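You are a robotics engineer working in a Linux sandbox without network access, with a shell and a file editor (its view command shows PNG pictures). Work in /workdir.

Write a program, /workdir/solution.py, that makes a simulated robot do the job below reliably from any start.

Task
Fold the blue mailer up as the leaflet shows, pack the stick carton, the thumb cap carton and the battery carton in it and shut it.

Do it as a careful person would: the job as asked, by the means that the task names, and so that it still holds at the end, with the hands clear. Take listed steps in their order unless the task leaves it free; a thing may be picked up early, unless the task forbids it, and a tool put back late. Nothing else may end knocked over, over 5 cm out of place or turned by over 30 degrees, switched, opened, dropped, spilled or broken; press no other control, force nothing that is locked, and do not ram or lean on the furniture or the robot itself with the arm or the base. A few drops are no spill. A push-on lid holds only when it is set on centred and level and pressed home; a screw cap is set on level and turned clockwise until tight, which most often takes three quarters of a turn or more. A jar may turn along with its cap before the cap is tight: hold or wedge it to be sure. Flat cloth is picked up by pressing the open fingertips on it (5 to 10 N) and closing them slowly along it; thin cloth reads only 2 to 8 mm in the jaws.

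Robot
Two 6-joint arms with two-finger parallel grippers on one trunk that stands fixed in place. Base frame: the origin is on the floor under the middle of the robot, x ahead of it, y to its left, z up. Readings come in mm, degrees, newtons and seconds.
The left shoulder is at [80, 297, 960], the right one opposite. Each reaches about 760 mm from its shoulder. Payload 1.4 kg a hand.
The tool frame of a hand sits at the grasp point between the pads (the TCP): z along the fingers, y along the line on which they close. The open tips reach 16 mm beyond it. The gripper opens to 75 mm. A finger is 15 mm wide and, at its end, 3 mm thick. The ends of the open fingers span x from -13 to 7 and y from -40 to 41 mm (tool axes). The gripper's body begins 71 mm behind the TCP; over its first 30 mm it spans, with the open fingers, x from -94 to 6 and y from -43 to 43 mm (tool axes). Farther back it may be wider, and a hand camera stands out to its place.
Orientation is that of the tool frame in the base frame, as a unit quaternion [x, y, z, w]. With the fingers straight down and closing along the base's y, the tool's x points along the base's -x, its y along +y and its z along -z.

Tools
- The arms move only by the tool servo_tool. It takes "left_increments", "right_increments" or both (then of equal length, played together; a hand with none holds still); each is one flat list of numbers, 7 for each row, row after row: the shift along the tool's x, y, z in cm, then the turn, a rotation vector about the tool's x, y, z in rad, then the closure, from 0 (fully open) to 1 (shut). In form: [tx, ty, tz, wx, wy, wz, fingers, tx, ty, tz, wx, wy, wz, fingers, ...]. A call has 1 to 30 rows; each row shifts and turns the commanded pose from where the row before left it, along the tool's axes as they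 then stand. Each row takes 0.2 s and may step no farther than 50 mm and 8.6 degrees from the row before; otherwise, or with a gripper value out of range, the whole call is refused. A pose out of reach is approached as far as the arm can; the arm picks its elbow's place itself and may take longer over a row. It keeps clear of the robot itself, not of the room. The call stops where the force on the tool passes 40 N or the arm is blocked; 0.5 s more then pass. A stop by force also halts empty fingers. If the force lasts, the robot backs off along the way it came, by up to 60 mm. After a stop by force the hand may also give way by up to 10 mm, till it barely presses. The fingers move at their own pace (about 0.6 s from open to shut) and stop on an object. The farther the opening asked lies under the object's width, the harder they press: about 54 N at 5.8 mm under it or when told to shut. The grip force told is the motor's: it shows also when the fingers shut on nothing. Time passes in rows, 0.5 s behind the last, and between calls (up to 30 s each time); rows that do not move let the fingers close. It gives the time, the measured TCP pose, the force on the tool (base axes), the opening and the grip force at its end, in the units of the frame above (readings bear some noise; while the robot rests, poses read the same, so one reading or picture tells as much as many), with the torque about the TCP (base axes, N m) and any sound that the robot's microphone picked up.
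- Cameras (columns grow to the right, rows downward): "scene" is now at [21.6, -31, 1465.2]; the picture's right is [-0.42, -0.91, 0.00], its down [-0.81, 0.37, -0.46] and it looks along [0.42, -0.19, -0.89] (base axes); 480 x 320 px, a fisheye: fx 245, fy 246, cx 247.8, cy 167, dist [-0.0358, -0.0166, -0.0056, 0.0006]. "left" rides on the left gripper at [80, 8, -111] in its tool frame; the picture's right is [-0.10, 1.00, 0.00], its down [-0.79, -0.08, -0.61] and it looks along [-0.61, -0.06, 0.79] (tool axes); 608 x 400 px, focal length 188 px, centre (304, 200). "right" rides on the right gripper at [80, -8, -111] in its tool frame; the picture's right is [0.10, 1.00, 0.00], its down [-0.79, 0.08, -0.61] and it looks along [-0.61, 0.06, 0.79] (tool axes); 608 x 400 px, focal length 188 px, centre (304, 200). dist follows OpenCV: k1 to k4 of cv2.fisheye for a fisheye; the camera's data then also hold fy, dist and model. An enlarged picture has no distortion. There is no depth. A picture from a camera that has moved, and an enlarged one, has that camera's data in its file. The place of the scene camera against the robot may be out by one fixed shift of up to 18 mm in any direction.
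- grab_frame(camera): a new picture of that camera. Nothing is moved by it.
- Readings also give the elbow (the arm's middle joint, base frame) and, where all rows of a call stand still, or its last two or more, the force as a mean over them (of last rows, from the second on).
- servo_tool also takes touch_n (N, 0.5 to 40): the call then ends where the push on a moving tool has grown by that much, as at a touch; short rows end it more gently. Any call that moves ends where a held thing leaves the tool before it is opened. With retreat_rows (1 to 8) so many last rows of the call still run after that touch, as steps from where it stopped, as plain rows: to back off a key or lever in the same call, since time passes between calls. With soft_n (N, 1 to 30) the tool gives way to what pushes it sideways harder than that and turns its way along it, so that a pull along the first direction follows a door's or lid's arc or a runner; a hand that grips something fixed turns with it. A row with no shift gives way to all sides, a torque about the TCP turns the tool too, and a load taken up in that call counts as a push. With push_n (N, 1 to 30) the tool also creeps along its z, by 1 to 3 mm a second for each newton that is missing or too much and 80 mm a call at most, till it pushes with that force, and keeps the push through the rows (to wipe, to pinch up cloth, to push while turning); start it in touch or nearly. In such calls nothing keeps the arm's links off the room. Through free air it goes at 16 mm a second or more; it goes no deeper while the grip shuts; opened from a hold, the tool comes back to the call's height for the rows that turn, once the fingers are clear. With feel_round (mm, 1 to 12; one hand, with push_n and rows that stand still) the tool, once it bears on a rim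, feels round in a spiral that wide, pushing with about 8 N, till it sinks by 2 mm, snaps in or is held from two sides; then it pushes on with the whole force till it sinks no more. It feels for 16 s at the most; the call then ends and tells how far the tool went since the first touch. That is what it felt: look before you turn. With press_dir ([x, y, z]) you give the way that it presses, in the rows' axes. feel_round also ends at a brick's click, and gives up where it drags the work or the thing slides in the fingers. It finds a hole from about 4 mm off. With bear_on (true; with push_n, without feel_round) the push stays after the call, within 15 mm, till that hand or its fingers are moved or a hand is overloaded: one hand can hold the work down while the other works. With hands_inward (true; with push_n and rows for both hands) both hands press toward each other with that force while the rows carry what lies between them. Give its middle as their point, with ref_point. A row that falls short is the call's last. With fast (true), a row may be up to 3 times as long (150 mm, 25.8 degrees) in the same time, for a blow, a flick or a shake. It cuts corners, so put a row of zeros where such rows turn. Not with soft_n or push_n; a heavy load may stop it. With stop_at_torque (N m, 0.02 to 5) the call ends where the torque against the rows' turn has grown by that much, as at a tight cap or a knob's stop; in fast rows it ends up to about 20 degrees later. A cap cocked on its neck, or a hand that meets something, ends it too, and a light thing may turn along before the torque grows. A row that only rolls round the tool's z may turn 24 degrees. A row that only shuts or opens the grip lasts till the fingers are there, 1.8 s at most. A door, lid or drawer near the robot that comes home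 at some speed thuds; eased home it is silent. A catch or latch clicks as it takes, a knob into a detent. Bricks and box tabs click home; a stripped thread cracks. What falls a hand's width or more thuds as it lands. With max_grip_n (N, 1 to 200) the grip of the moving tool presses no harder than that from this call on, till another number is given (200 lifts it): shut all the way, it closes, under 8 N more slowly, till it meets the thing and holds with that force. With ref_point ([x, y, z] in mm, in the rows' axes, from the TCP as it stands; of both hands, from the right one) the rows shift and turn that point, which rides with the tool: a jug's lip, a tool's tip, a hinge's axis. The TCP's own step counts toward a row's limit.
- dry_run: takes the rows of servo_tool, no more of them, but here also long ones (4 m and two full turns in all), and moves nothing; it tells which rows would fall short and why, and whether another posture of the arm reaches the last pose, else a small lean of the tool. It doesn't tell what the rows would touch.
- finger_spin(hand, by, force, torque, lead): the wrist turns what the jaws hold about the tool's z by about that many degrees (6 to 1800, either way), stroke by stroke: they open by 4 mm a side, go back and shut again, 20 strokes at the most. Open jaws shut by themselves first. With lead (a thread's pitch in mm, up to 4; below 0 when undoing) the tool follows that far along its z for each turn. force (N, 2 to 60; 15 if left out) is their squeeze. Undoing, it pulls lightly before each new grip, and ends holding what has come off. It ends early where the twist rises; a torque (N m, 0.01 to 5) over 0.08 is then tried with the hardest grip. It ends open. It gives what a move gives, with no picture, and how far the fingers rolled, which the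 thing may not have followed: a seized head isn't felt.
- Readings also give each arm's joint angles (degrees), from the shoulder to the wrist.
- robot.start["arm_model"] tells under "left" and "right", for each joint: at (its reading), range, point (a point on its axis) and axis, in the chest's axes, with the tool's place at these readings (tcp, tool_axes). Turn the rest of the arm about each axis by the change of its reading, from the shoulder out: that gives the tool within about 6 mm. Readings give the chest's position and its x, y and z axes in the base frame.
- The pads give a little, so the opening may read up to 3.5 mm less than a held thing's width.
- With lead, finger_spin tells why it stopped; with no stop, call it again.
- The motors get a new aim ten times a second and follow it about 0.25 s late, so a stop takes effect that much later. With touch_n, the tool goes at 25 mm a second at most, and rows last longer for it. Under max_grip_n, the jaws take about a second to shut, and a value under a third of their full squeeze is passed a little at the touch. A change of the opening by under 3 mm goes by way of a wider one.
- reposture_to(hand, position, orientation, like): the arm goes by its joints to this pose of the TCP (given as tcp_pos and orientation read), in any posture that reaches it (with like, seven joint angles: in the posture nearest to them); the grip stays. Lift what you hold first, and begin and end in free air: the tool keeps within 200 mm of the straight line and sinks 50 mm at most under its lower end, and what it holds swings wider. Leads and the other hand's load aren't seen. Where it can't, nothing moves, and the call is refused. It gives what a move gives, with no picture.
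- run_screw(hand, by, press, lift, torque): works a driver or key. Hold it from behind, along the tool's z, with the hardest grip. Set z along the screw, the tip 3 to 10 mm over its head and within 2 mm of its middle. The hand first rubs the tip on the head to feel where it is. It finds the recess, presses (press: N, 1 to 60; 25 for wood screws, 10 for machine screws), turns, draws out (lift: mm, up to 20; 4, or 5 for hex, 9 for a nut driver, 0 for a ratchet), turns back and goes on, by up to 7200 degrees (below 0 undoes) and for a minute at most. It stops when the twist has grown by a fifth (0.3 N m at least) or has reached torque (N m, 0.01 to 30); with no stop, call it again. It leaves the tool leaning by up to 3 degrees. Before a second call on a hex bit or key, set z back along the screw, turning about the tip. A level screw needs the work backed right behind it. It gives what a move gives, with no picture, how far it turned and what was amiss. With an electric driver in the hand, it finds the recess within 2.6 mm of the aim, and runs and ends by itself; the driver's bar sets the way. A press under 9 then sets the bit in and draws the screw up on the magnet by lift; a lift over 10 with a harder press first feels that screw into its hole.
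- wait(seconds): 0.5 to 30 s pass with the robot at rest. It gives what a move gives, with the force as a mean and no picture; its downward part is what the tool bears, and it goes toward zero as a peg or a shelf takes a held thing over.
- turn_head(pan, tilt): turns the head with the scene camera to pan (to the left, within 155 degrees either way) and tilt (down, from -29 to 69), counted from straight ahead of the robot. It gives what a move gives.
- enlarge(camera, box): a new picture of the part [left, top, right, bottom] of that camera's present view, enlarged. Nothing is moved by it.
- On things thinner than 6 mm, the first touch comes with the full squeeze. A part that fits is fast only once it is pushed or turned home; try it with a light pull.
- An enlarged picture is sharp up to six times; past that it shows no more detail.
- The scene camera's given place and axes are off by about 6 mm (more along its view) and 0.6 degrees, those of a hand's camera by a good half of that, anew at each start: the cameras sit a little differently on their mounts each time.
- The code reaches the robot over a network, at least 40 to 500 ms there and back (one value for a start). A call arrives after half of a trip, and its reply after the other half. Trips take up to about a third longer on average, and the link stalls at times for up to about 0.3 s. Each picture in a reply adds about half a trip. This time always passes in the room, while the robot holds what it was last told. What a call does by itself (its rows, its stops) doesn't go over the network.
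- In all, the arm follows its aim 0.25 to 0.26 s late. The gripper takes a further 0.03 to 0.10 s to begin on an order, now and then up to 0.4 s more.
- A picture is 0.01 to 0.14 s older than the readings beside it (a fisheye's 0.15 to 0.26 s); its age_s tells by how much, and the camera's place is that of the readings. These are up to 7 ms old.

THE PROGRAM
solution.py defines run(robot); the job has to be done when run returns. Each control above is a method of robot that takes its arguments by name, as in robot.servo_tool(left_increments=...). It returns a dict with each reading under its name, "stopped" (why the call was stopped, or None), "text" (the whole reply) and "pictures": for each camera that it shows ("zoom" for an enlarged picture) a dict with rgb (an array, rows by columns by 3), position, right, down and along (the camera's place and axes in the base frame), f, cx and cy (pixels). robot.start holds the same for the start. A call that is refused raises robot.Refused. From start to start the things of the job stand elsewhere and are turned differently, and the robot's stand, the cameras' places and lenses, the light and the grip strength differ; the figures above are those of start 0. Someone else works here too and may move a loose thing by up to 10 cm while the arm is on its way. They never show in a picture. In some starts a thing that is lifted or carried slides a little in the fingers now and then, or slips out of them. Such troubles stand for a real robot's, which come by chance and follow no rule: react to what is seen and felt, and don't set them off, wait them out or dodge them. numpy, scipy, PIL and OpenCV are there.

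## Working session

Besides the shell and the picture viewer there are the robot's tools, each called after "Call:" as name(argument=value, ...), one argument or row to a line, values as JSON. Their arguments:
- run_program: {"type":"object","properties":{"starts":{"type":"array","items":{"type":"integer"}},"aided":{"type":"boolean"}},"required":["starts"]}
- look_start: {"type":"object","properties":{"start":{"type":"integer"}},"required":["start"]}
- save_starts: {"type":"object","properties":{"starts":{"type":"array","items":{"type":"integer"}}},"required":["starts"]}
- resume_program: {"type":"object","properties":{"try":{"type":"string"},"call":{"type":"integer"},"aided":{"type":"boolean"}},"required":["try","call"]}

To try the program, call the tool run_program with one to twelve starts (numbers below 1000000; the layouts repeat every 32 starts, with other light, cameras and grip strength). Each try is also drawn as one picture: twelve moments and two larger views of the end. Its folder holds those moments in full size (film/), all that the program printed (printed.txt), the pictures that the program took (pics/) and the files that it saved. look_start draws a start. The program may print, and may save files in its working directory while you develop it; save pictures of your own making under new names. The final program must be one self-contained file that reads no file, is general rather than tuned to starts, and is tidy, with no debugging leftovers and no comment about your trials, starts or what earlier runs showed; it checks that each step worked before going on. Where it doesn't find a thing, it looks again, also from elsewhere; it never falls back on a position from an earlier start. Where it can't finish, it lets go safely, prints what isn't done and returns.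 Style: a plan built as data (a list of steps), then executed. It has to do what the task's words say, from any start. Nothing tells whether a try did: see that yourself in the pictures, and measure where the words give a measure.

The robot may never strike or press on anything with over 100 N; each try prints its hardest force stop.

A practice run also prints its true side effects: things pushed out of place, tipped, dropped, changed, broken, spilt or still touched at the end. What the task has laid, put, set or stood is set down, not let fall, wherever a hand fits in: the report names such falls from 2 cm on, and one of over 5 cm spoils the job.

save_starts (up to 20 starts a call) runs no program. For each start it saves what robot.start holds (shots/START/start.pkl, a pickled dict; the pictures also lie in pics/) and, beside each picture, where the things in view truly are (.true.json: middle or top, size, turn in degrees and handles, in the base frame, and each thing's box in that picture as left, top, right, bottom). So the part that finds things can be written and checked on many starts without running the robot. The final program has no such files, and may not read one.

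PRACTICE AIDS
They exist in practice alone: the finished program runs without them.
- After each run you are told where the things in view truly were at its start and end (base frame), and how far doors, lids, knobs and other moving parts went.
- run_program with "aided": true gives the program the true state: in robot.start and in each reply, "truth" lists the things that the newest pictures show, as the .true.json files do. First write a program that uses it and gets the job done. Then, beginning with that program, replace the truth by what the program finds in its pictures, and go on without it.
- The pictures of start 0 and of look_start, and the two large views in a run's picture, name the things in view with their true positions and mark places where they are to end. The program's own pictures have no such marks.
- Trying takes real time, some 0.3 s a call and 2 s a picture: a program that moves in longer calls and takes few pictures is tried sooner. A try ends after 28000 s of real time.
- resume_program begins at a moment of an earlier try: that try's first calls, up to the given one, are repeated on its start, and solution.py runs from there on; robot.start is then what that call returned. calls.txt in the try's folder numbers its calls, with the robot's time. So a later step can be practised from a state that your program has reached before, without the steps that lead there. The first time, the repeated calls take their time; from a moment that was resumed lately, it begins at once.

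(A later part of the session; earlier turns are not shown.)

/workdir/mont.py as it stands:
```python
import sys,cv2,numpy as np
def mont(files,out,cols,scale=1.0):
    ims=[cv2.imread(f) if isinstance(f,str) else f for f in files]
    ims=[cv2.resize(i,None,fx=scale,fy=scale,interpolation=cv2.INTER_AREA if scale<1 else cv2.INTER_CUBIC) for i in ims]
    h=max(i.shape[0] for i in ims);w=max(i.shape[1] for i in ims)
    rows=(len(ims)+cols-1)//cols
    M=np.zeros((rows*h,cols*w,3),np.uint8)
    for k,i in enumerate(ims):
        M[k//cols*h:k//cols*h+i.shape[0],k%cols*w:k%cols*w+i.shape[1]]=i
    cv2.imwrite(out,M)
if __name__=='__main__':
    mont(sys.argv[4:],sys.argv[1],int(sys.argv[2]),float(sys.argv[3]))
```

```bash
cd /workdir; python3 - <<'E'
import json,pickle,numpy as np
from scipy.spatial.transform import Rotation as Ro
np.set_printoptions(precision=2,suppress=True,linewidth=160)
# zero pose model from different starts
for s in [0,5,20]:
    d=pickle.load(open(f'shots/{s}/start.pkl','rb'))
    for h in ['left','right']:
        m=d['arm_model'][h]
        P=np.array(m['point']);A=np.array(m['axis']);tcp=np.array(m['tcp']);R=np.array(m['tool_axes']).T
        for i in range(7):
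            if np.linalg.norm(A[i])<.5: continue
            r=Ro.from_rotvec(A[i]/np.linalg.norm(A[i])*np.radians((90 if i==5 else 0)-m['at'][i])).as_matrix()
            P[i+1:]=(P[i+1:]-P[i])@r.T+P[i];A[i+1:]=A[i+1:]@r.T;tcp=r@(tcp-P[i])+P[i];R=r@R
        print(s,h);print(np.c_[P,A],tcp,R)
for s in range(32):
    T={}
    for c in ['scene','left','right']:
        for t in json.load(open(f'shots/{s}/pics/000_{c}.true.json'))['things']: T[t['name']]=t
    print(s,[(T[n]['centre'][:2],T[n]['yaw']) if n in T else None for n in ['blue mailer','stick carton','thumb cap carton','battery carton']])
# parts in mailer frame
parts={}
for s in range(32):
    T={}
    for c in ['scene','left','right']:
        for t in json.load(open(f'shots/{s}/pics/000_{c}.true.json'))['things']: T[t['name']]=t
    if 'blue mailer' not in T: continue
    m=T['blue mailer'];a=np.radians(m['yaw']);R=np.array([[np.cos(a),-np.sin(a),0],[np.sin(a),np.cos(a),0],[0,0,1]]);c=np.array(m['centre'][:2]+[740])
    for n,t in T.items():
        if 'pivot' in t:
            parts.setdefault(n,[]).append(np.r_[R.T@(np.array(t['centre'])-c),R.T@(np.array(t['pivot'])-c),R.T@np.array(t['axis']),R.T@(np.array(t['handles'][0])-c) if 'handles' in t else [0,0,0],t['shut_open']])
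        if 'inside' in n: parts.setdefault(n,[]).append(R.T@(np.array(t['top'])-c))
for n,v in parts.items(): print(f'{n:34s}',len(v),np.mean(v,0))
E
```

```text
0 left
[[ 60.   300.   -40.9    0.     0.    -1.  ]
 [ 79.98 299.93   0.    -0.     1.     0.  ]
 [ 79.98 299.93   0.     0.     0.     0.  ]
 [ 80.01 300.02 263.97  -0.     1.     0.  ]
 [ 19.95 299.95 508.88  -0.     1.     0.  ]
 [-19.6  299.96 582.93  -1.    -0.    -0.  ]
 [ 19.92 300.01 618.19   0.    -0.    -1.  ]] [ 63.91 300.03 749.19] [[ 1. -0. -0.]
 [ 0.  1.  0.]
 [ 0. -0.  1.]]
0 right
[[  60.   -300.    -40.9     0.      0.      1.  ]
 [  79.98 -299.95   -0.      0.      1.      0.  ]
 [  79.98 -299.95   -0.      0.      0.      0.  ]
 [  79.99 -299.95  263.98    0.      1.     -0.  ]
 [  19.93 -300.01  508.94    0.      1.     -0.  ]
 [ -19.61 -300.04  582.98    1.     -0.      0.  ]
 [  19.85 -300.01  618.25   -0.     -0.      1.  ]] [  63.82 -300.01  749.26] [[ 1. -0. -0.]
 [ 0.  1. -0.]
 [ 0.  0.  1.]]
5 left
[[ 60.   300.   -40.9    0.     0.    -1.  ]
 [ 79.95 299.97  -0.     0.     1.     0.  ]
 [ 79.95 299.97  -0.     0.     0.     0.  ]
 [ 79.97 299.94 264.05   0.     1.    -0.  ]
 [ 19.96 299.99 509.04   0.     1.     0.  ]
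 [-19.55 299.93 583.07  -1.    -0.    -0.  ]
 [ 19.94 299.98 618.34   0.    -0.    -1.  ]] [ 63.9  299.99 749.42] [[ 1. -0. -0.]
 [ 0.  1.  0.]
 [ 0. -0.  1.]]
5 right
[[  60.   -300.    -40.9     0.      0.      1.  ]
 [  79.98 -299.91    0.      0.      1.      0.  ]
 [  79.98 -299.91    0.      0.      0.      0.  ]
 [  79.97 -299.93  264.04    0.      1.      0.  ]
 [  19.98 -300.01  509.03    0.      1.     -0.  ]
 [ -19.49 -299.99  583.02    1.     -0.     -0.  ]
 [  19.95 -300.01  618.33   -0.      0.      1.  ]] [  63.94 -300.02  749.34] [[ 1.  0. -0.]
 [-0.  1.  0.]
 [-0. -0.  1.]]
20 left
[[ 60.   300.   -40.9    0.     0.    -1.  ]
 [ 79.98 299.98   0.     0.     1.     0.  ]
 [ 79.98 299.98   0.     0.     0.     0.  ]
 [ 79.96 299.98 263.99   0.     1.    -0.  ]
 [ 19.95 299.95 509.04   0.     1.    -0.  ]
 [-19.56 300.03 583.04  -1.    -0.     0.  ]
 [ 19.93 299.98 618.35  -0.     0.    -1.  ]] [ 63.98 299.99 749.35] [[ 1.  0.  0.]
 [ 0.  1. -0.]
 [-0.  0.  1.]]
20 right
[[  60.   -300.    -40.9     0.      0.      1.  ]
 [  80.01 -299.97    0.     -0.      1.      0.  ]
 [  80.01 -299.97    0.      0.      0.      0.  ]
 [  79.98 -300.02  263.98   -0.      1.     -0.  ]
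 [  19.94 -299.89  508.97   -0.      1.      0.  ]
 [ -19.62 -299.95  583.      1.     -0.      0.  ]
 [  19.88 -299.98  618.27   -0.     -0.      1.  ]] [  63.91 -299.97  749.26] [[ 1.  0. -0.]
 [-0.  1. -0.]
 [ 0. -0.  1.]]
0 [([409.0, 176.0], -119.0), ([423.0, -62.0], 119.0), ([695.0, -47.0], 136.0), ([540.0, -68.0], -167.0)]
1 [([354.0, 169.0], -89.0), ([537.0, -88.0], -109.0), ([358.0, -127.0], -134.0), ([449.0, -27.0], 172.0)]
2 [([444.0, 132.0], -72.0), ([403.0, -184.0], -81.0), ([689.0, -179.0], -20.0), ([508.0, -178.0], -49.0)]
3 [([429.0, 134.0], -85.0), ([584.0, -113.0], 144.0), ([436.0, -159.0], -103.0), ([299.0, -177.0], -157.0)]
4 [([454.0, 231.0], -76.0), ([505.0, -78.0], 29.0), ([641.0, -45.0], 89.0), ([654.0, 36.0], 28.0)]
5 [([400.0, 146.0], -82.0), ([622.0, -54.0], 52.0), ([446.0, -167.0], 96.0), ([380.0, -129.0], -108.0)]
6 [([380.0, 134.0], -91.0), ([285.0, -150.0], 59.0), ([395.0, -153.0], -24.0), ([471.0, -156.0], -118.0)]
7 [([468.0, 223.0], -95.0), ([353.0, -16.0], -48.0), ([478.0, -85.0], -127.0), ([350.0, -105.0], -60.0)]
8 [([392.0, 200.0], -75.0), ([519.0, -66.0], -132.0), ([406.0, -134.0], -179.0), ([323.0, -88.0], 41.0)]
9 [([460.0, 208.0], -78.0), ([478.0, -94.0], 116.0), ([622.0, 16.0], -96.0), ([579.0, -106.0], 85.0)]
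10 [([397.0, 264.0], -64.0), ([379.0, 35.0], -57.0), ([607.0, 49.0], -13.0), ([585.0, -53.0], 18.0)]
11 [([407.0, 59.0], -83.0), ([381.0, -243.0], 163.0), ([583.0, -174.0], 2.0), ([354.0, -139.0], -106.0)]
12 [([430.0, 195.0], -113.0), ([386.0, -99.0], 133.0), ([559.0, -161.0], -96.0), ([500.0, -63.0], 16.0)]
13 [([452.0, 245.0], -115.0), ([478.0, 10.0], -55.0), ([450.0, -126.0], -134.0), ([645.0, -27.0], 172.0)]
14 [([451.0, 189.0], -123.0), ([427.0, -62.0], 102.0), ([353.0, -97.0], 117.0), ([432.0, -161.0], 2.0)]
15 [([458.0, 152.0], -105.0), ([353.0, -136.0], 69.0), ([496.0, -109.0], -141.0), ([601.0, -137.0], 60.0)]
16 [([449.0, 59.0], -62.0), ([658.0, -178.0], 69.0), ([534.0, -217.0], -104.0), ([453.0, -211.0], -49.0)]
17 [([455.0, 277.0], -83.0), ([624.0, 29.0], 82.0), ([682.0, -84.0], -150.0), ([593.0, -79.0], 67.0)]
18 [([490.0, 212.0], -76.0), ([467.0, -56.0], -40.0), ([732.0, 42.0], 150.0), ([740.0, -56.0], 154.0)]
19 [([413.0, 85.0], 85.0), ([335.0, -257.0], 106.0), ([460.0, -231.0], 177.0), ([562.0, -211.0], -49.0)]
20 [([371.0, 124.0], -77.0), ([353.0, -146.0], 77.0), ([280.0, -86.0], 89.0), ([537.0, -58.0], 136.0)]
21 [([283.0, 149.0], -88.0), ([270.0, -143.0], 121.0), ([556.0, -120.0], 6.0), ([453.0, -123.0], 61.0)]
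22 [([283.0, 29.0], -77.0), ([381.0, -243.0], -148.0), ([538.0, -124.0], 102.0), ([522.0, -219.0], 95.0)]
23 [([428.0, 58.0], -94.0), ([598.0, -206.0], 13.0), ([719.0, -97.0], -44.0), ([499.0, -183.0], -138.0)]
24 [([421.0, 73.0], -86.0), ([550.0, -221.0], 175.0), ([675.0, -197.0], -25.0), ([584.0, -152.0], -33.0)]
25 [([384.0, 150.0], -86.0), ([513.0, -55.0], -1.0), ([320.0, -68.0], -86.0), ([527.0, -133.0], -160.0)]
26 [([402.0, 146.0], -60.0), ([298.0, -127.0], 61.0), ([564.0, -124.0], -138.0), ([399.0, -92.0], 59.0)]
27 [([427.0, 248.0], -109.0), ([460.0, 25.0], -155.0), ([567.0, 18.0], 48.0), ([610.0, -68.0], -140.0)]
28 [([379.0, -10.0], -117.0), ([379.0, -297.0], -154.0), ([402.0, -218.0], 8.0), ([288.0, -263.0], 9.0)]
29 [([348.0, 96.0], -78.0), ([420.0, -203.0], -44.0), ([547.0, -184.0], 98.0), ([276.0, -207.0], -92.0)]
30 [([437.0, 244.0], -99.0), ([326.0, -33.0], -120.0), ([558.0, -14.0], -172.0), ([427.0, -78.0], 103.0)]
31 [([361.0, 218.0], -118.0), ([321.0, -131.0], 2.0), ([407.0, -24.0], -108.0), ([492.0, -64.0], 119.0)]
blue mailer inside                 32 [-0.04  3.95  3.  ]
blue mailer front wall             32 [ -0.06 -86.77   1.     0.05 -51.64   1.    -1.    -0.     0.     0.     0.     0.    90.     0.  ]
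blue mailer left front ear         31 [-107.66  -85.64    1.    -84.98  -87.83    1.     -0.      1.      0.   -124.43  -81.93    1.     90.      0.  ]
blue mailer left outer wall        32 [-124.     -0.01    1.    -88.29   -0.1     1.     -0.      1.      0.      0.      0.      0.     90.      0.  ]
blue mailer left wall top          31 [-163.01   -0.14    1.   -159.29   -0.04    1.     -0.      1.      0.      0.      0.      0.     90.      0.  ]
blue mailer right front ear        31 [107.73 -85.59   1.    84.92 -87.82   1.     0.    -1.     0.   124.42 -81.86   1.    90.     0.  ]
blue mailer right inner wall       23 [200.89   0.11   1.   166.06   0.05   1.     0.    -1.     0.   228.25   0.19   1.    90.     0.  ]
blue mailer back wall              32 [-0.08 87.17  1.   -0.08 51.38  1.    1.    0.    0.    0.    0.    0.   90.    0.  ]
blue mailer left inner wall        20 [-200.78   -0.04    1.   -166.07   -0.06    1.     -0.      1.      0.   -228.19   -0.17    1.     90.      0.  ]
blue mailer left back ear          25 [-107.81   85.46    1.    -84.9    87.55    1.     -0.      1.      0.   -124.4    81.68    1.     90.      0.  ]
blue mailer right outer wall       32 [123.96  -0.15   1.    88.19  -0.12   1.     0.    -1.     0.     0.     0.     0.    90.     0.  ]
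blue mailer right wall top         28 [162.77   0.09   1.   159.33  -0.1    1.     0.    -1.     0.     0.     0.     0.    90.     0.  ]
blue mailer right back ear         25 [107.72  85.42   1.    84.99  87.62   1.    -0.    -1.     0.   124.42  81.62   1.    90.     0.  ]
blue mailer right lid wing         4 [103.18 171.64   1.    76.89 170.57   1.    -0.    -1.     0.   131.38 180.37   1.    90.     0.  ]
blue mailer lid                    3 [ -0.75 172.43   1.    -0.64 122.29   1.     1.     0.     0.     0.     0.     0.    90.     0.  ]
blue mailer left lid wing          2 [-102.02  171.8     1.    -76.48  170.84    1.      0.01    1.      0.   -130.05  181.25    1.     90.      0.  ]
blue mailer tuck flap              1 [  0.86 254.04   1.     0.66 221.9    1.     1.    -0.     0.     0.76 278.12   1.    90.     0.  ]
```

```bash
cd /workdir; python3 mont.py m.png 4 1 $(for i in $(seq 16 31); do echo shots/$i/pics/000_scene.png; done)
cat > solution.py <<'E'
import numpy as np, cv2
def run(robot):
    r=robot.reposture_to(hand='left',position=[280,470,980],orientation=[0,1,0,0]); print(r['text'])
    r=robot.reposture_to(hand='right',position=[300,-400,980],orientation=[0,1,0,0]); print(r['text'])
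    r=robot.turn_head(pan=14,tilt=45); print(r['text'], list(r['pictures']))
    r=robot.grab_frame(camera='scene'); print(r['text'])
    p=r['pictures']['scene']
    def proj(P):
        d=np.array(P)-p['position']; c=np.array([d@p['right'],d@p['down'],d@p['along']])
        th=np.arctan2(np.hypot(c[0],c[1]),c[2]); k=c[:2]/np.hypot(c[0],c[1])*th*p['f']
        return k+[p['cx'],p['cy']]
    u,v=proj([790,200,830]); print(u,v)
    for box in ([u-80,v-60,u+80,v+50],[u-70,v-40,u,v+10],[u-25,v-40,u+45,v+10],[u,v-40,u+70,v+10],[u-70,v-10,u,v+40],[u-25,v-10,u+45,v+40],[u,v-10,u+70,v+40]):
        r=robot.enlarge(camera='scene',box=[int(b) for b in box]); print(r['text'])
    u,v=proj([500,160,740])
    r=robot.enlarge(camera='scene',box=[int(b) for b in [u-95,v-70,u+95,v+80]]); print(r['text'])
    r=robot.servo_tool(left_increments=[0,0,0,0,0,0,1]*3); print(r['text'], list(r['pictures']))
E
```

```text
(no output)
```

View /workdir/m.png

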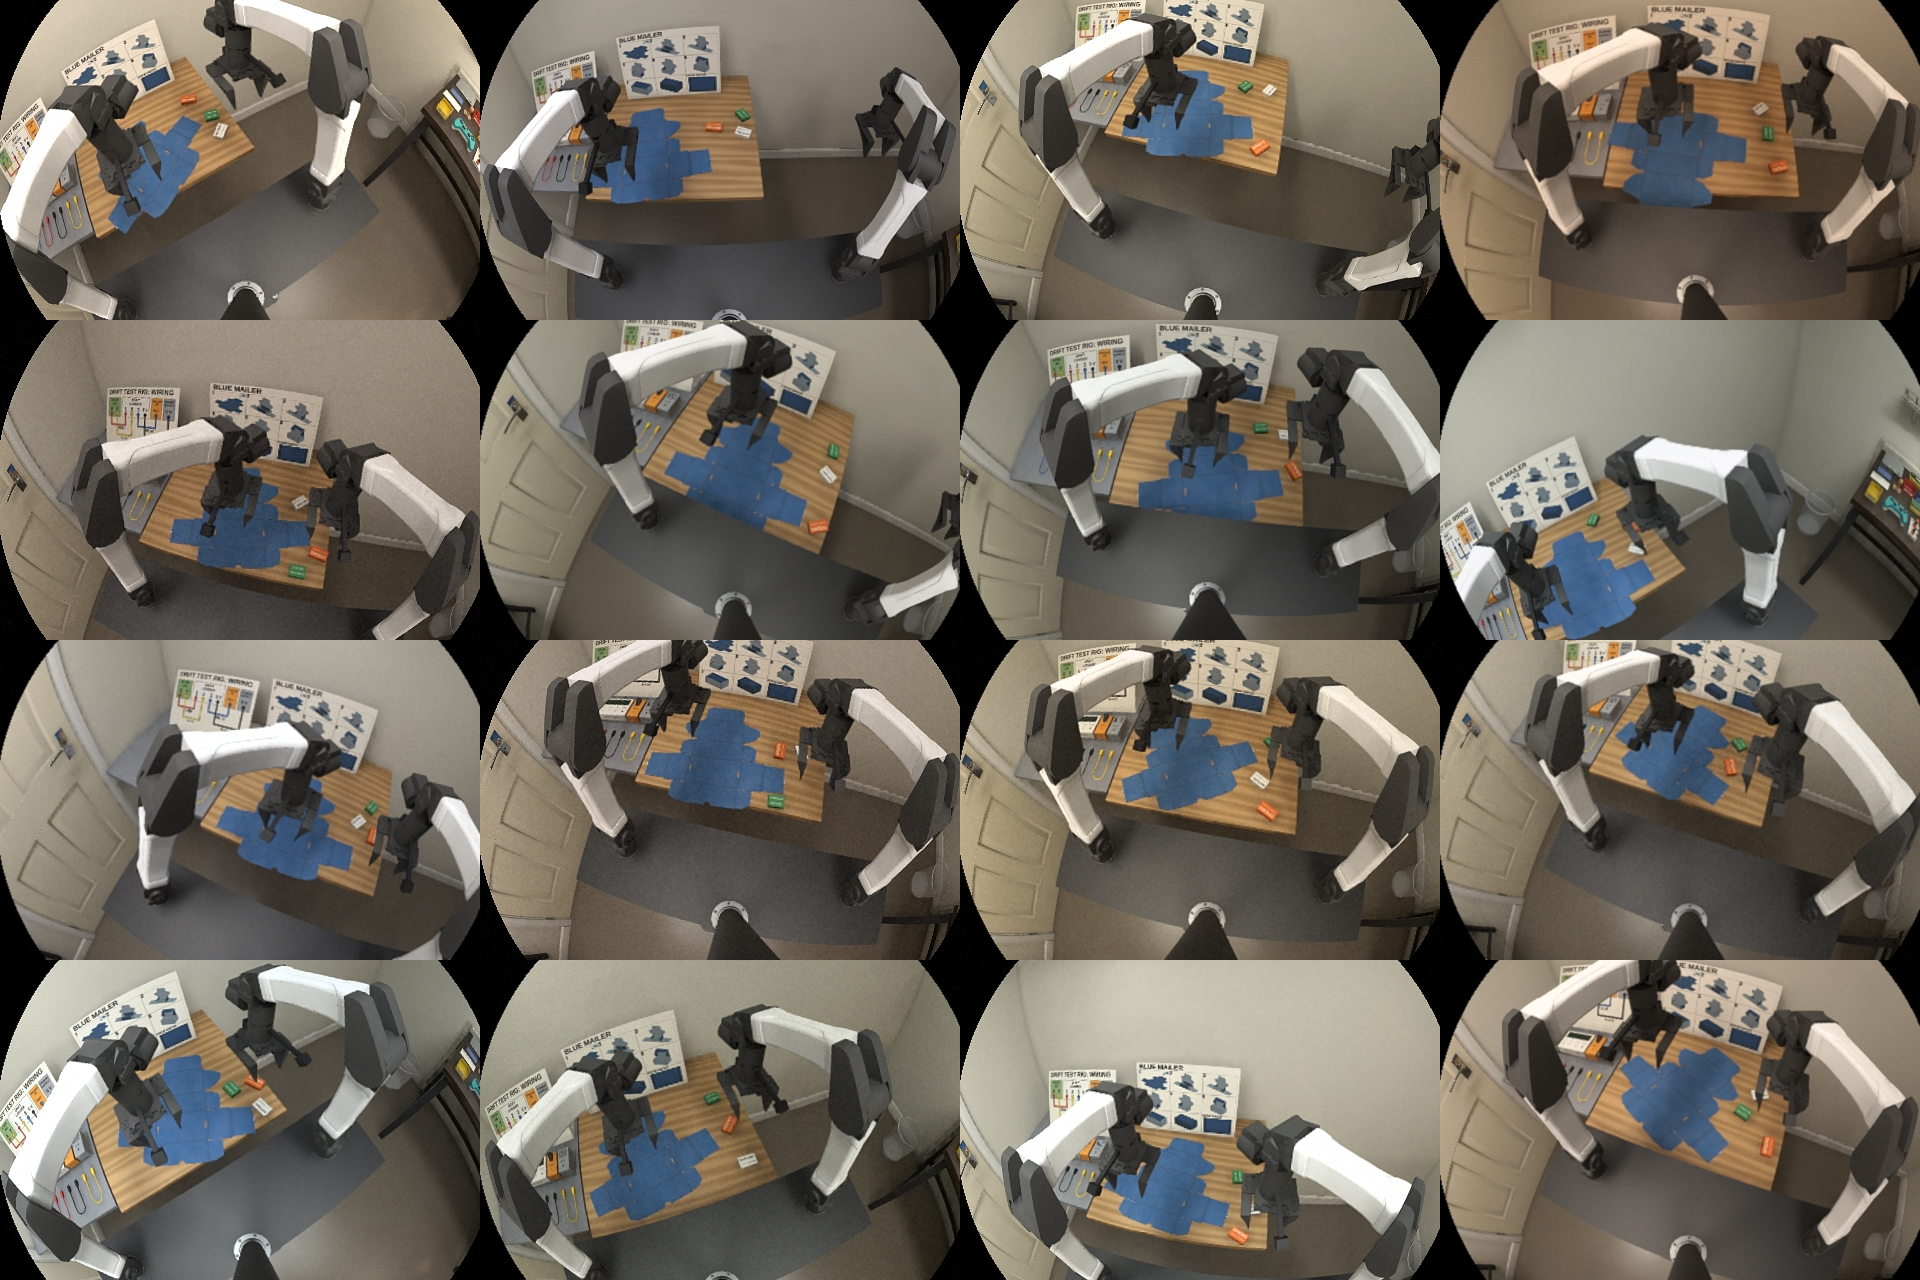

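Call:
run_program(
  starts=[14],
  aided=true,
)

```text
start 14: the program ran to its end; ended at 11 s after 13 calls; force stops 0; side effects: none; picture: runs/004_start14/film.png
truly, at the start (base frame, mm): blue mailer middle [451.0, 189.0, 741.0], turned -123.0 degrees; stick carton middle [427.0, -62.0, 748.0], turned 102.0 degrees; blue mailer inside top [455.0, 187.0, 743.0], turned -123.0 degrees; thumb cap carton middle [353.0, -97.0, 748.0], turned 117.0 degrees; battery carton middle [432.0, -161.0, 748.0], turned 2.0 degrees; blue mailer front wall middle [379.0, 236.0, 741.0], turned to 0.0 degrees (shut 90.0, open 0.0); blue mailer right front ear middle [321.0, 145.0, 741.0], turned to -0.0 degrees (shut 90.0, open 0.0); blue mailer right outer wall middle [384.0, 85.0, 741.0], turned to -0.0 degrees (shut 90.0, open 0.0); blue mailer right inner wall middle [342.0, 20.0, 741.0], turned to -0.0 degrees (shut 90.0, open 0.0); blue mailer right wall top middle [363.0, 52.0, 741.0], turned to -0.0 degrees (shut 90.0, open 0.0); blue mailer left front ear middle [438.0, 326.0, 741.0], turned to -0.0 degrees (shut 90.0, open 0.0); blue mailer back wall middle [525.0, 142.0, 741.0], turned to -0.0 degrees (shut 90.0, open 0.0); blue mailer right back ear middle [465.0, 52.0, 741.0], turned to 0.0 degrees (shut 90.0, open 0.0); blue mailer left outer wall middle [519.0, 293.0, 741.0], turned to -0.0 degrees (shut 90.0, open 0.0); blue mailer left wall top middle [540.0, 326.0, 741.0], turned to -0.0 degrees (shut 90.0, open 0.0); blue mailer left back ear middle [582.0, 233.0, 741.0], turned to 0.0 degrees (shut 90.0, open 0.0)
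truly, at the end (base frame, mm): blue mailer middle [451.0, 189.0, 741.0], turned -123.0 degrees; stick carton middle [427.0, -62.0, 748.0], turned 102.0 degrees; blue mailer inside top [455.0, 187.0, 743.0], turned -123.0 degrees; thumb cap carton middle [353.0, -97.0, 748.0], turned 117.0 degrees; battery carton middle [432.0, -161.0, 748.0], turned 2.0 degrees; yellow lead middle [401.0, 474.0, 743.0]; black lead middle [401.0, 568.0, 743.0]; yellow plug middle [473.0, 451.0, 746.0], turned -90.0 degrees; yellow plug middle [473.0, 497.0, 746.0], turned -90.0 degrees; black plug middle [470.0, 545.0, 746.0], turned -90.0 degrees; blue mailer left front ear middle [438.0, 326.0, 741.0], turned to -0.0 degrees (shut 90.0, open 0.0); black plug middle [470.0, 591.0, 746.0], turned -90.0 degrees; blue mailer front wall middle [379.0, 236.0, 741.0], turned to 0.0 degrees (shut 90.0, open 0.0); red plug middle [473.0, 639.0, 746.0], turned -90.0 degrees; blue mailer left outer wall middle [519.0, 293.0, 741.0], turned to -0.0 degrees (shut 90.0, open 0.0); blue mailer left wall top middle [540.0, 326.0, 741.0], turned to -0.0 degrees (shut 90.0, open 0.0)
truly, parts that move: blue mailer front wall turns from 90 (shut) to 0 (open) degrees: 0 at the start, 0 to 0 on the way, 0 at the end; blue mailer right front ear turns from 90 (shut) to 0 (open) degrees: -0 at the start, -0 to -0 on the way, -0 at the end; blue mailer right outer wall turns from 90 (shut) to 0 (open) degrees: -0 at the start, -0 to -0 on the way, -0 at the end; blue mailer right inner wall turns from 90 (shut) to 0 (open) degrees: -0 at the start, -0 to -0 on the way, -0 at the end; blue mailer right wall top turns from 90 (shut) to 0 (open) degrees: -0 at the start, -0 to -0 on the way, -0 at the end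; blue mailer left front ear turns from 90 (shut) to 0 (open) degrees: -0 at the start, -0 to -0 on the way, -0 at the end; blue mailer back wall turns from 90 (shut) to 0 (open) degrees: -0 at the start, -0 to -0 on the way, -0 at the end; blue mailer right back ear turns from 90 (shut) to 0 (open) degrees: 0 at the start, 0 to 0 on the way, 0 at the end

right_tcp_pos: [304.7, -400.9, 978.7]
right_orientation: [0.002, 1.0, -0.001, 0.003]
right_wrist_force: [1.5, 0.3, -0.1]
right_wrist_torque: [-0.02, -0.02, -0.01]
right_grip_width: 75.0
right_gripper_force: 0.0
right_joint angles: [-19.3, 6.9, 0.0, 97.4, 75.2, 89.9, -19.2]
right_elbow: [108.8, -317.2, 1222.0]
chest position: [0.0, -0.0, 960.1]
chest axes: [[1.0, -0.0001, 0.0], [0.0001, 1.0, 0.0], [0.0, 0.0, 1.0]]
head pan, tilt: [-0.3, 39.9]
time: 4.6
left_tcp_pos: [280.4, 470.3, 975.1]
left_orientation: [-0.001, 1.0, -0.002, -0.005]
left_wrist_force: [0.0, 0.0, -0.6]
left_wrist_torque: [0.0, -0.01, 0.04]
left_grip_width: 75.0
left_gripper_force: 0.0
left_joint angles: [-32.7, 9.8, 0.0, 95.1, 75.7, 90.2, -32.6]
left_elbow: [114.9, 335.0, 1220.0]
right_tcp_pos: [304.6, -401.0, 978.6]
right_orientation: [0.002, 1.0, -0.001, 0.003]
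right_wrist_force: [2.2, -0.4, -0.2]
right_wrist_torque: [-0.03, -0.06, -0.01]
right_grip_width: 75.0
right_gripper_force: 0.1
right_joint angles: [-19.4, 6.9, 0.0, 97.5, 75.2, 90.0, -19.2]
right_elbow: [108.8, -317.2, 1222.0]
chest position: [0.0, -0.0, 960.1]
chest axes: [[1.0, 0.0, 0.0], [0.0, 1.0, 0.0], [0.0, 0.0, 1.0]]
head pan, tilt: [14.1, 44.9] []
taken
250.0288534088447 150.3440254133496
2.77 times; it has an f, cx and cy of its own
6.53 times; it has an f, cx and cy of its own
6.64 times; it has an f, cx and cy of its own
6.48 times; it has an f, cx and cy of its own
6.63 times; it has an f, cx and cy of its own
6.76 times; it has an f, cx and cy of its own
6.61 times; it has an f, cx and cy of its own
2.07 times; it has an f, cx and cy of its own
time: 10.6
left_tcp_pos: [280.1, 470.3, 976.5]
left_orientation: [-0.001, 1.0, -0.001, -0.004]
left_wrist_force: [1.0, 0.4, -0.5]
left_mean force: [0.17, -0.06, -0.84]
left_wrist_torque: [0.02, 0.0, 0.03]
left_grip_width: 0.0
left_gripper_force: 41.0
left_joint angles: [-32.7, 9.6, 0.0, 95.1, 75.8, 90.2, -32.6]
left_elbow: [114.0, 335.0, 1220.0]
right_tcp_pos: [304.3, -401.0, 978.5]
right_orientation: [0.002, 1.0, -0.001, 0.003]
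right_wrist_force: [2.4, -0.3, 0.9]
right_mean force: [1.62, -0.24, 0.39]
right_wrist_torque: [-0.05, 0.01, -0.02]
right_grip_width: 75.0
right_gripper_force: 0.0
right_joint angles: [-19.4, 6.9, 0.0, 97.5, 75.2, 89.9, -19.2]
right_elbow: [108.8, -317.2, 1222.0]
left joints allow a turn about the tool's z of: [80.0, -160.0]
chest position: [0.0, -0.0, 960.1]
chest axes: [[1.0, 0.0, 0.0], [0.0, 1.0, 0.0], [0.0, 0.0, 1.0]]
head pan, tilt: [14.1, 44.9] []
```

```bash
cd /workdir; ls runs/004_start14 runs/004_start14/pics; cat runs/004_start14/calls.txt; python3 mont.py m.png 3 1.3 runs/004_start14/pics/*zoom*.png
```

```text
runs/004_start14:
calls.txt
film
film.png
pics
printed.txt
solution.py

runs/004_start14/pics:
000_left.json
000_left.png
000_right.json
000_right.png
000_scene.json
000_scene.png
004_scene.json
004_scene.png
005_zoom.json
005_zoom.png
006_zoom.json
006_zoom.png
007_zoom.json
007_zoom.png
008_zoom.json
008_zoom.png
009_zoom.json
009_zoom.png
010_zoom.json
010_zoom.png
011_zoom.json
011_zoom.png
012_zoom.json
012_zoom.png
1 1.4 s reposture_to
2 3.1 s reposture_to
3 4.6 s turn_head
4 4.9 s grab_frame
5 5.5 s enlarge
6 5.9 s enlarge
7 6.3 s enlarge
8 6.8 s enlarge
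9 7.3 s enlarge
10 7.7 s enlarge
11 8.2 s enlarge
12 8.7 s enlarge
13 10.6 s servo_tool
```

View /workdir/m.png

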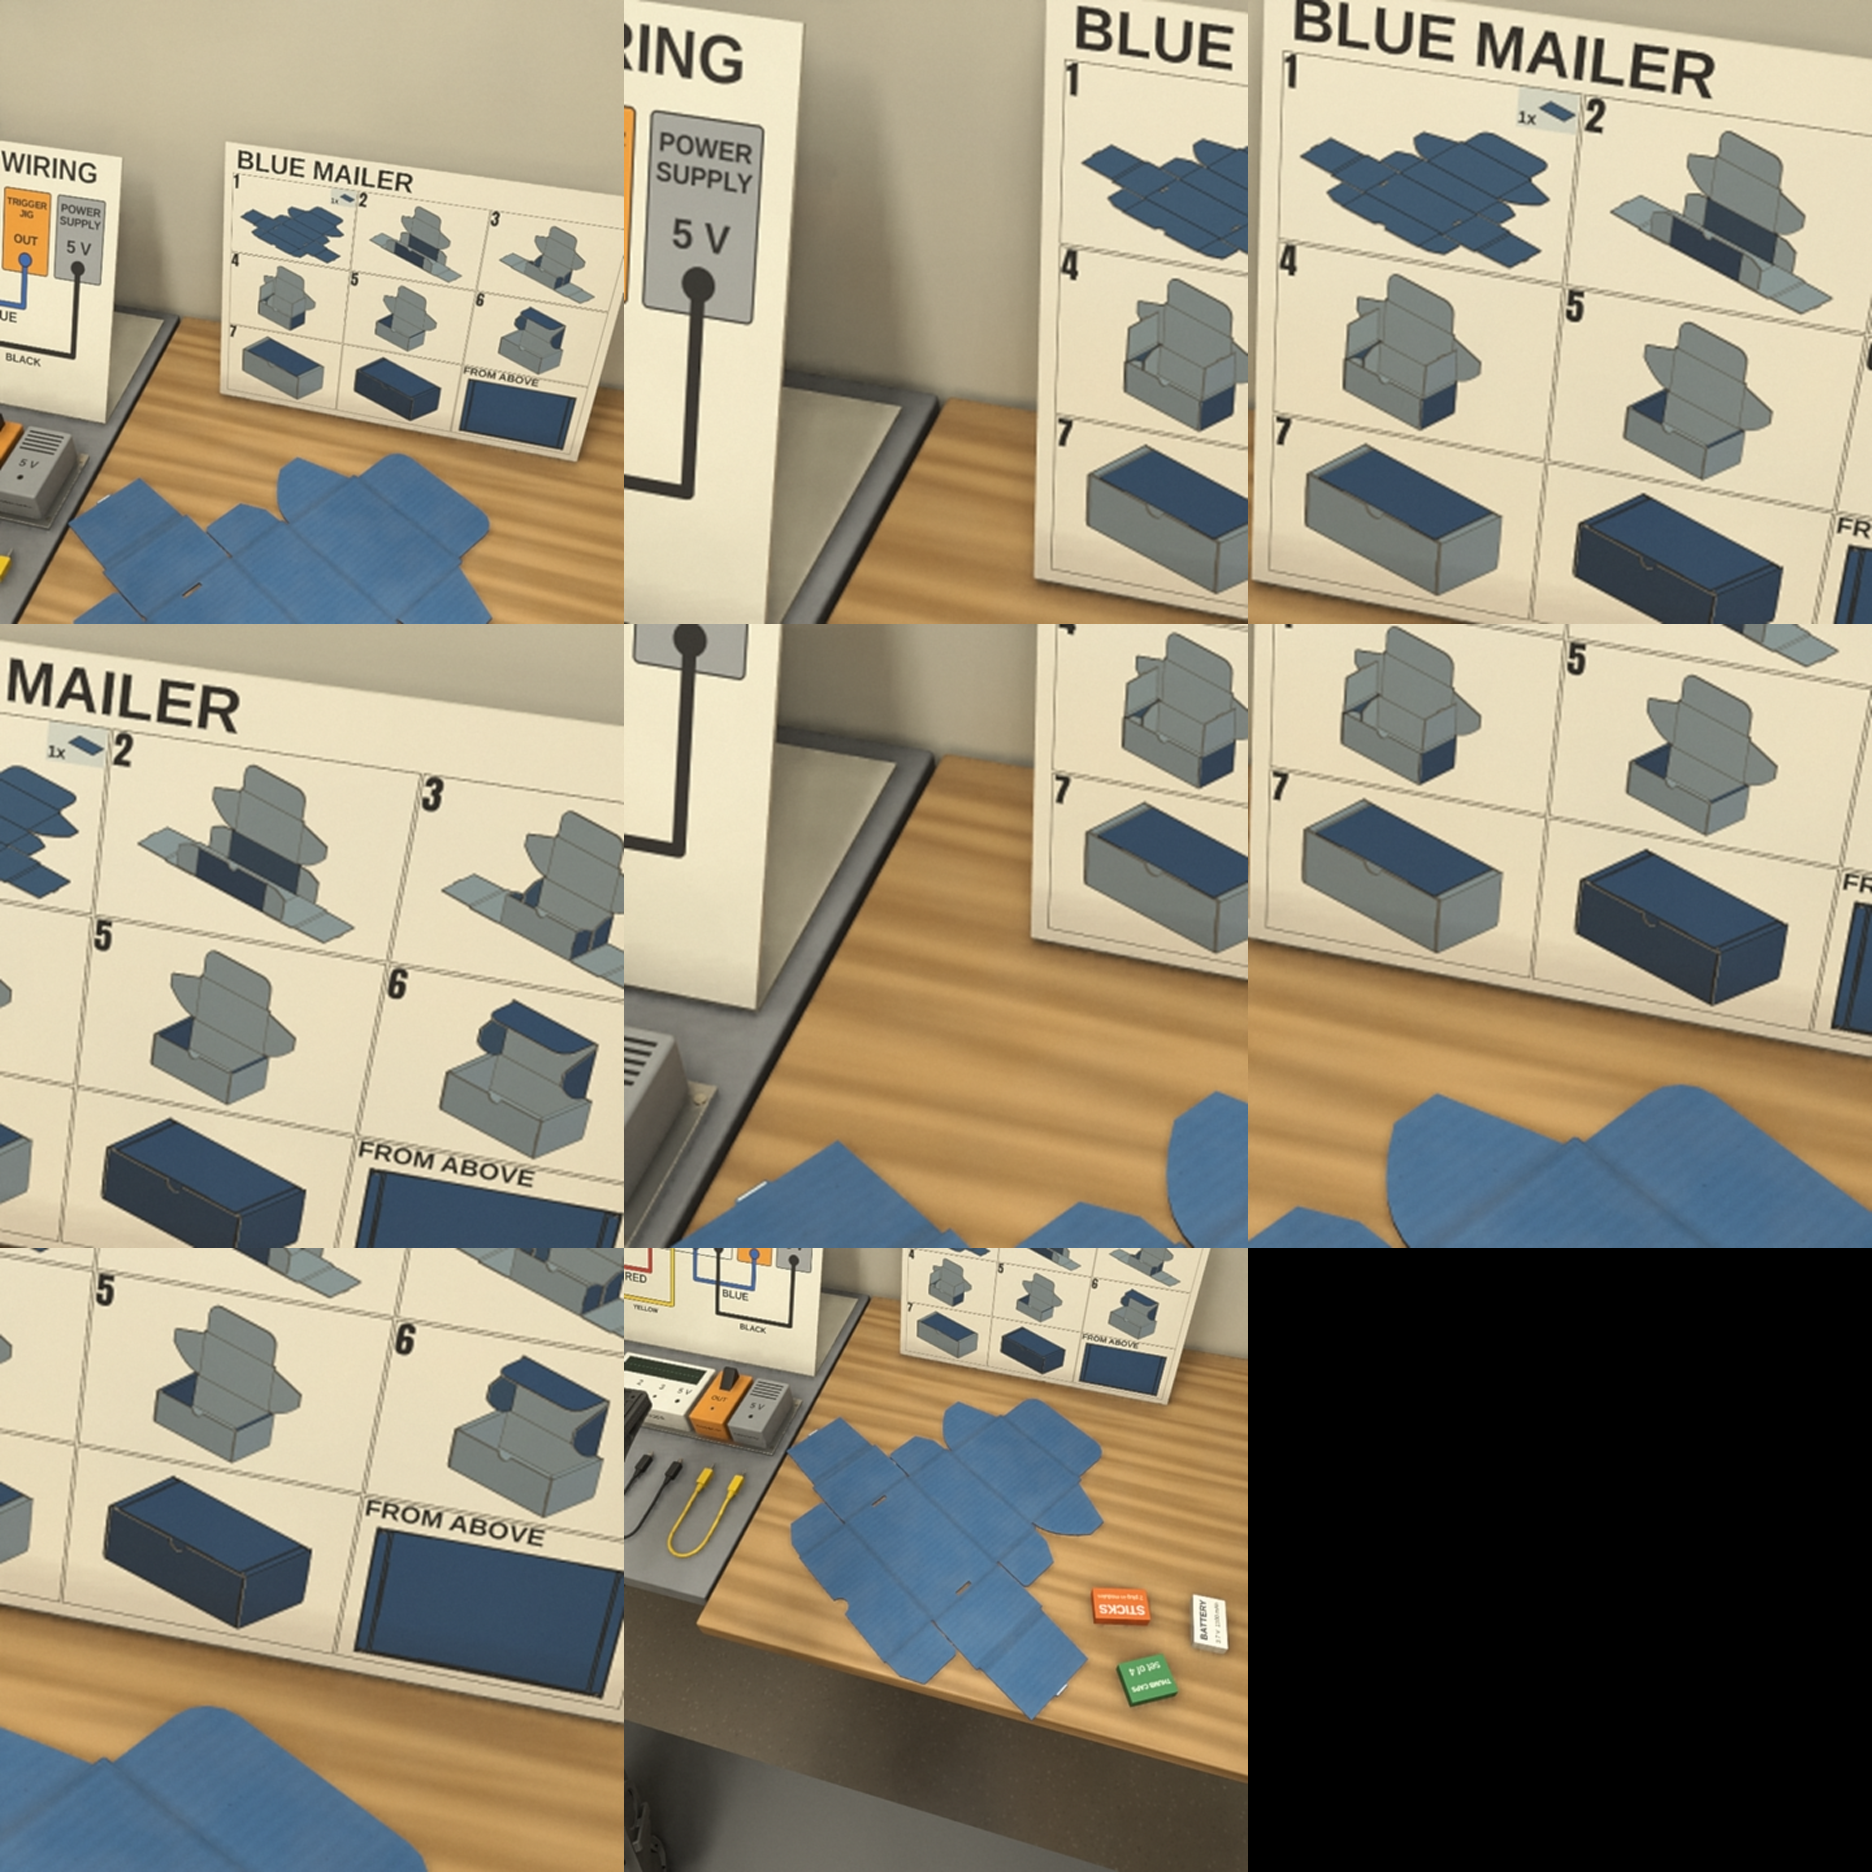

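```bash
mkdir -p /workdir/dev; cd /workdir; cat > dev/base.py <<'E'
import numpy as np, cv2, pickle, json
from scipy.spatial.transform import Rotation as Ro
np.set_printoptions(precision=1,suppress=True,linewidth=170)
A=np.array
def unit(v):
    v=A(v,float); return v/np.linalg.norm(v)
def rot(axis,deg): return Ro.from_rotvec(unit(axis)*np.radians(deg)).as_matrix()
def Rz(d): return rot([0,0,1],d)
def Ry(d): return rot([0,1,0],d)
def Rx(d): return rot([1,0,0],d)
DOWN=Ry(180)
SIDE={'left':1,'right':-1}
def ik(hand,p,R):
    """angles (yaw, shoulder, elbow, pitch, side, roll) and margin"""
    s=SIDE[hand]
    W=A(p,float)-R@[44,0,166.3]-[60,300*s,960]
    yaw=np.degrees(np.arctan2(W[1],W[0]))
    M=Rz(-yaw)@R
    pitch,side,roll=Ro.from_matrix(M).as_euler('YXZ',degrees=True)
    pitch=(pitch+60)%360-60
    r=np.hypot(W[0],W[1])-20-74*np.sin(np.radians(pitch)); z=W[2]-74*np.cos(np.radians(pitch))
    d=np.hypot(r,z); a,b=264,252.24
    c=np.clip((d*d-a*a-b*b)/(2*a*b),-1,1); e=np.arccos(c)
    q2=np.degrees(np.arctan2(r,z)-np.arctan2(b*np.sin(e),a+b*np.cos(e))); q4=np.degrees(e)+13.76
    q5=pitch-q2-q4
    q=A([-s*yaw,q2,q4,q5,90-s*side,-s*roll])
    margin=min(88-abs(q5),88-abs(side),118-abs(roll),175-q4,118-q2,(a+b-d)/2)
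    return q,margin
def save(n,rgb): cv2.imwrite(n,cv2.cvtColor(rgb,cv2.COLOR_RGB2BGR))
def project(pic,P):
    d=A(P,float)-pic['position']; c=np.stack([d@A(pic['right']),d@A(pic['down']),d@A(pic['along'])],-1)
    if pic.get('model')=='fisheye':
        r=np.hypot(c[...,0],c[...,1])+1e-9; t=np.arctan2(r,c[...,2]); k=pic['dist']
        t=t*(1+k[0]*t**2+k[1]*t**4+k[2]*t**6+k[3]*t**8)/r
    else: t=1/np.maximum(c[...,2],1e-3)
    return np.stack([pic['cx']+pic['f']*t*c[...,0],pic['cy']+pic.get('fy',pic['f'])*t*c[...,1]],-1)
def load(f):
    p=json.load(open(f[:-4]+'.json')); p={k:(A(v) if isinstance(v,list) else v) for k,v in p.items()}
    p['rgb']=cv2.cvtColor(cv2.imread(f),cv2.COLOR_BGR2RGB); return p
class Bot:
    def __init__(s,robot):
        s.robot=robot; s.r=robot.start; s.cmd={}; s.grip={}
        for h in SIDE: s.sync(h); s.grip[h]=float(np.clip(1-s.r[h+'_grip_width']/75,0,1))
    def pose(s,h): return A(s.r[h+'_tcp_pos'],float),Ro.from_quat(s.r[h+'_orientation']).as_matrix()
    def sync(s,h): s.cmd[h]=s.pose(h)
    def rows(s,h,way,step=40,ang=8):
        p,R=s.cmd[h]; g=s.grip[h]; out=[]
        for w in way:
            q,Q=A(w[0],float),w[1]
            if len(w)>2: g=w[2]
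            v=Ro.from_matrix(R.T@Q).as_rotvec()
            n=max(1,int(np.ceil(max(np.linalg.norm(q-p)/step,np.degrees(np.linalg.norm(v))/ang))))
            for i in range(n):
                Ri=R@Ro.from_rotvec(v*i/n).as_matrix()
                out.append([*(Ri.T@(q-p)/n/10),*(v/n),g])
            p,R=q,Q
        s.cmd[h]=(p,R); s.grip[h]=g
        return out
    def go(s,left=None,right=None,step=40,ang=8,**kw):
        rows={h:s.rows(h,w,step,ang) for h,w in (('left',left),('right',right)) if w}
        n=max(map(len,rows.values()))
        for h in rows: rows[h]+=[[0]*6+[s.grip[h]]]*(n-len(rows[h]))
        for i in range(0,n,30):
            s.r=s.robot.servo_tool(**{h+'_increments':[float(x) for r in v[i:i+30] for x in r] for h,v in rows.items()},**kw)
            if s.r['stopped']:
                print('STOP',s.r['stopped'])
                for h in rows: s.sync(h)
                break
        return s.r
    def jump(s,h,p,R):
        s.r=s.robot.reposture_to(hand=h,position=[float(x) for x in p],orientation=[float(x) for x in Ro.from_matrix(R).as_quat()]); s.cmd[h]=(A(p,float),R)
    def show(s,h,tag=''):
        p,R=s.pose(h); c,C=s.cmd[h]
        print(tag,h,'p',p,'err',p-c,np.degrees(Ro.from_matrix(R@C.T).as_rotvec()),'F',A(s.r[h+'_wrist_force']),'w',s.r[h+'_grip_width'])
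    def grab(s,c):
        r=s.robot.grab_frame(camera=c); s.truth=r.get('truth'); return r['pictures'][c]
    def zoom(s,P,half,cam='scene',pic=None):
        u,v=project(pic or s.scene,P)
        r=s.robot.enlarge(camera=cam,box=[int(u-half),int(v-half),int(u+half),int(v+half)]); s.truth=r.get('truth'); return r['pictures']['zoom']
    def head(s,P):
        d=A(P,float)-[0,0,1465]
        s.r=s.robot.turn_head(pan=float(np.degrees(np.arctan2(d[1],d[0]))),tilt=float(min(69,np.degrees(np.arctan2(-d[2],np.hypot(d[0],d[1]))))))
        s.scene=s.grab('scene'); return s.scene
E
cat > mk.sh <<'E'
#!/bin/bash
cat "$@" > /workdir/solution.py
E
chmod +x mk.sh
python3 - <<'E'
exec(open('dev/base.py').read())
for s in [0,3]:
    d=pickle.load(open(f'shots/{s}/start.pkl','rb'))
    for h in SIDE: print(ik(h,d[h+'_tcp_pos'],Ro.from_quat(d[h+'_orientation']).as_matrix()),d[h+'_joint angles'])
E
cat > dev/e1.py <<'E'
def run(robot):
    b=Bot(robot)
    print(type(robot.start.get('truth')), str(robot.start.get('truth'))[:300])
    b.go(left=[([280,470,980],DOWN)],right=[([300,-400,980],DOWN)])
    print(b.r.keys()); print(str(b.r.get('truth'))[:200])
    b.show('left');b.show('right')
    b.head([380,0,740])
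    c=A([379,-10,743.]);R=Rz(-117)
    for q in [(0,0),(-160,0),(160,0),(0,190),(80,190),(-80,190),(-80,-80),(80,-80),(80,80)]:
        b.zoom(c+R@[*q,0],36)
    b.zoom(c,105)
    # view the hand
    for k,Q in enumerate([Rz(90)@Rx(-50)@DOWN@Rz(90)@Rz(-90), ]): pass
    for Q,p in [(Ry(100)@Rz(90),[450,-60,1000]),(Ry(100),[450,-60,1000])]:
        Q=Rz(40)@Q
        print(ik('right',p,Q))
        b.go(right=[(p,Q)]); b.show('right')
        b.go(right=[(p,Q)]); b.show('right')
        b.zoom(A(p)-Q[:,2]*70,70)
    b.go(right=[(p,Q,1)]*4)
    b.zoom(A(p)-Q[:,2]*30,40)
    b.grab('right')
E
./mk.sh dev/base.py dev/e1.py
```

```text
(array([ 7.6, 16.1, 92.7, 71.1, 90.5,  7.4]), np.float64(16.8633205777366)) [7.6, 16.0, 0.0, 92.8, 71.1, 90.4, 7.4]
(array([31.5, 16.6, 84.9, 79.3, 89.6, 31.4]), np.float64(8.664069669681751)) [31.5, 16.7, 0.0, 84.8, 79.3, 89.6, 31.4]
(array([30.8, 15. , 85.7, 78.9, 89.4, 30.5]), np.float64(9.080079768172055)) [30.8, 15.0, 0.0, 85.8, 78.8, 89.4, 30.5]
(array([32.3, 17.6, 90.5, 71.3, 89.4, 31.9]), np.float64(16.71390519423079)) [32.3, 17.6, 0.0, 90.5, 71.3, 89.4, 32.0]
```

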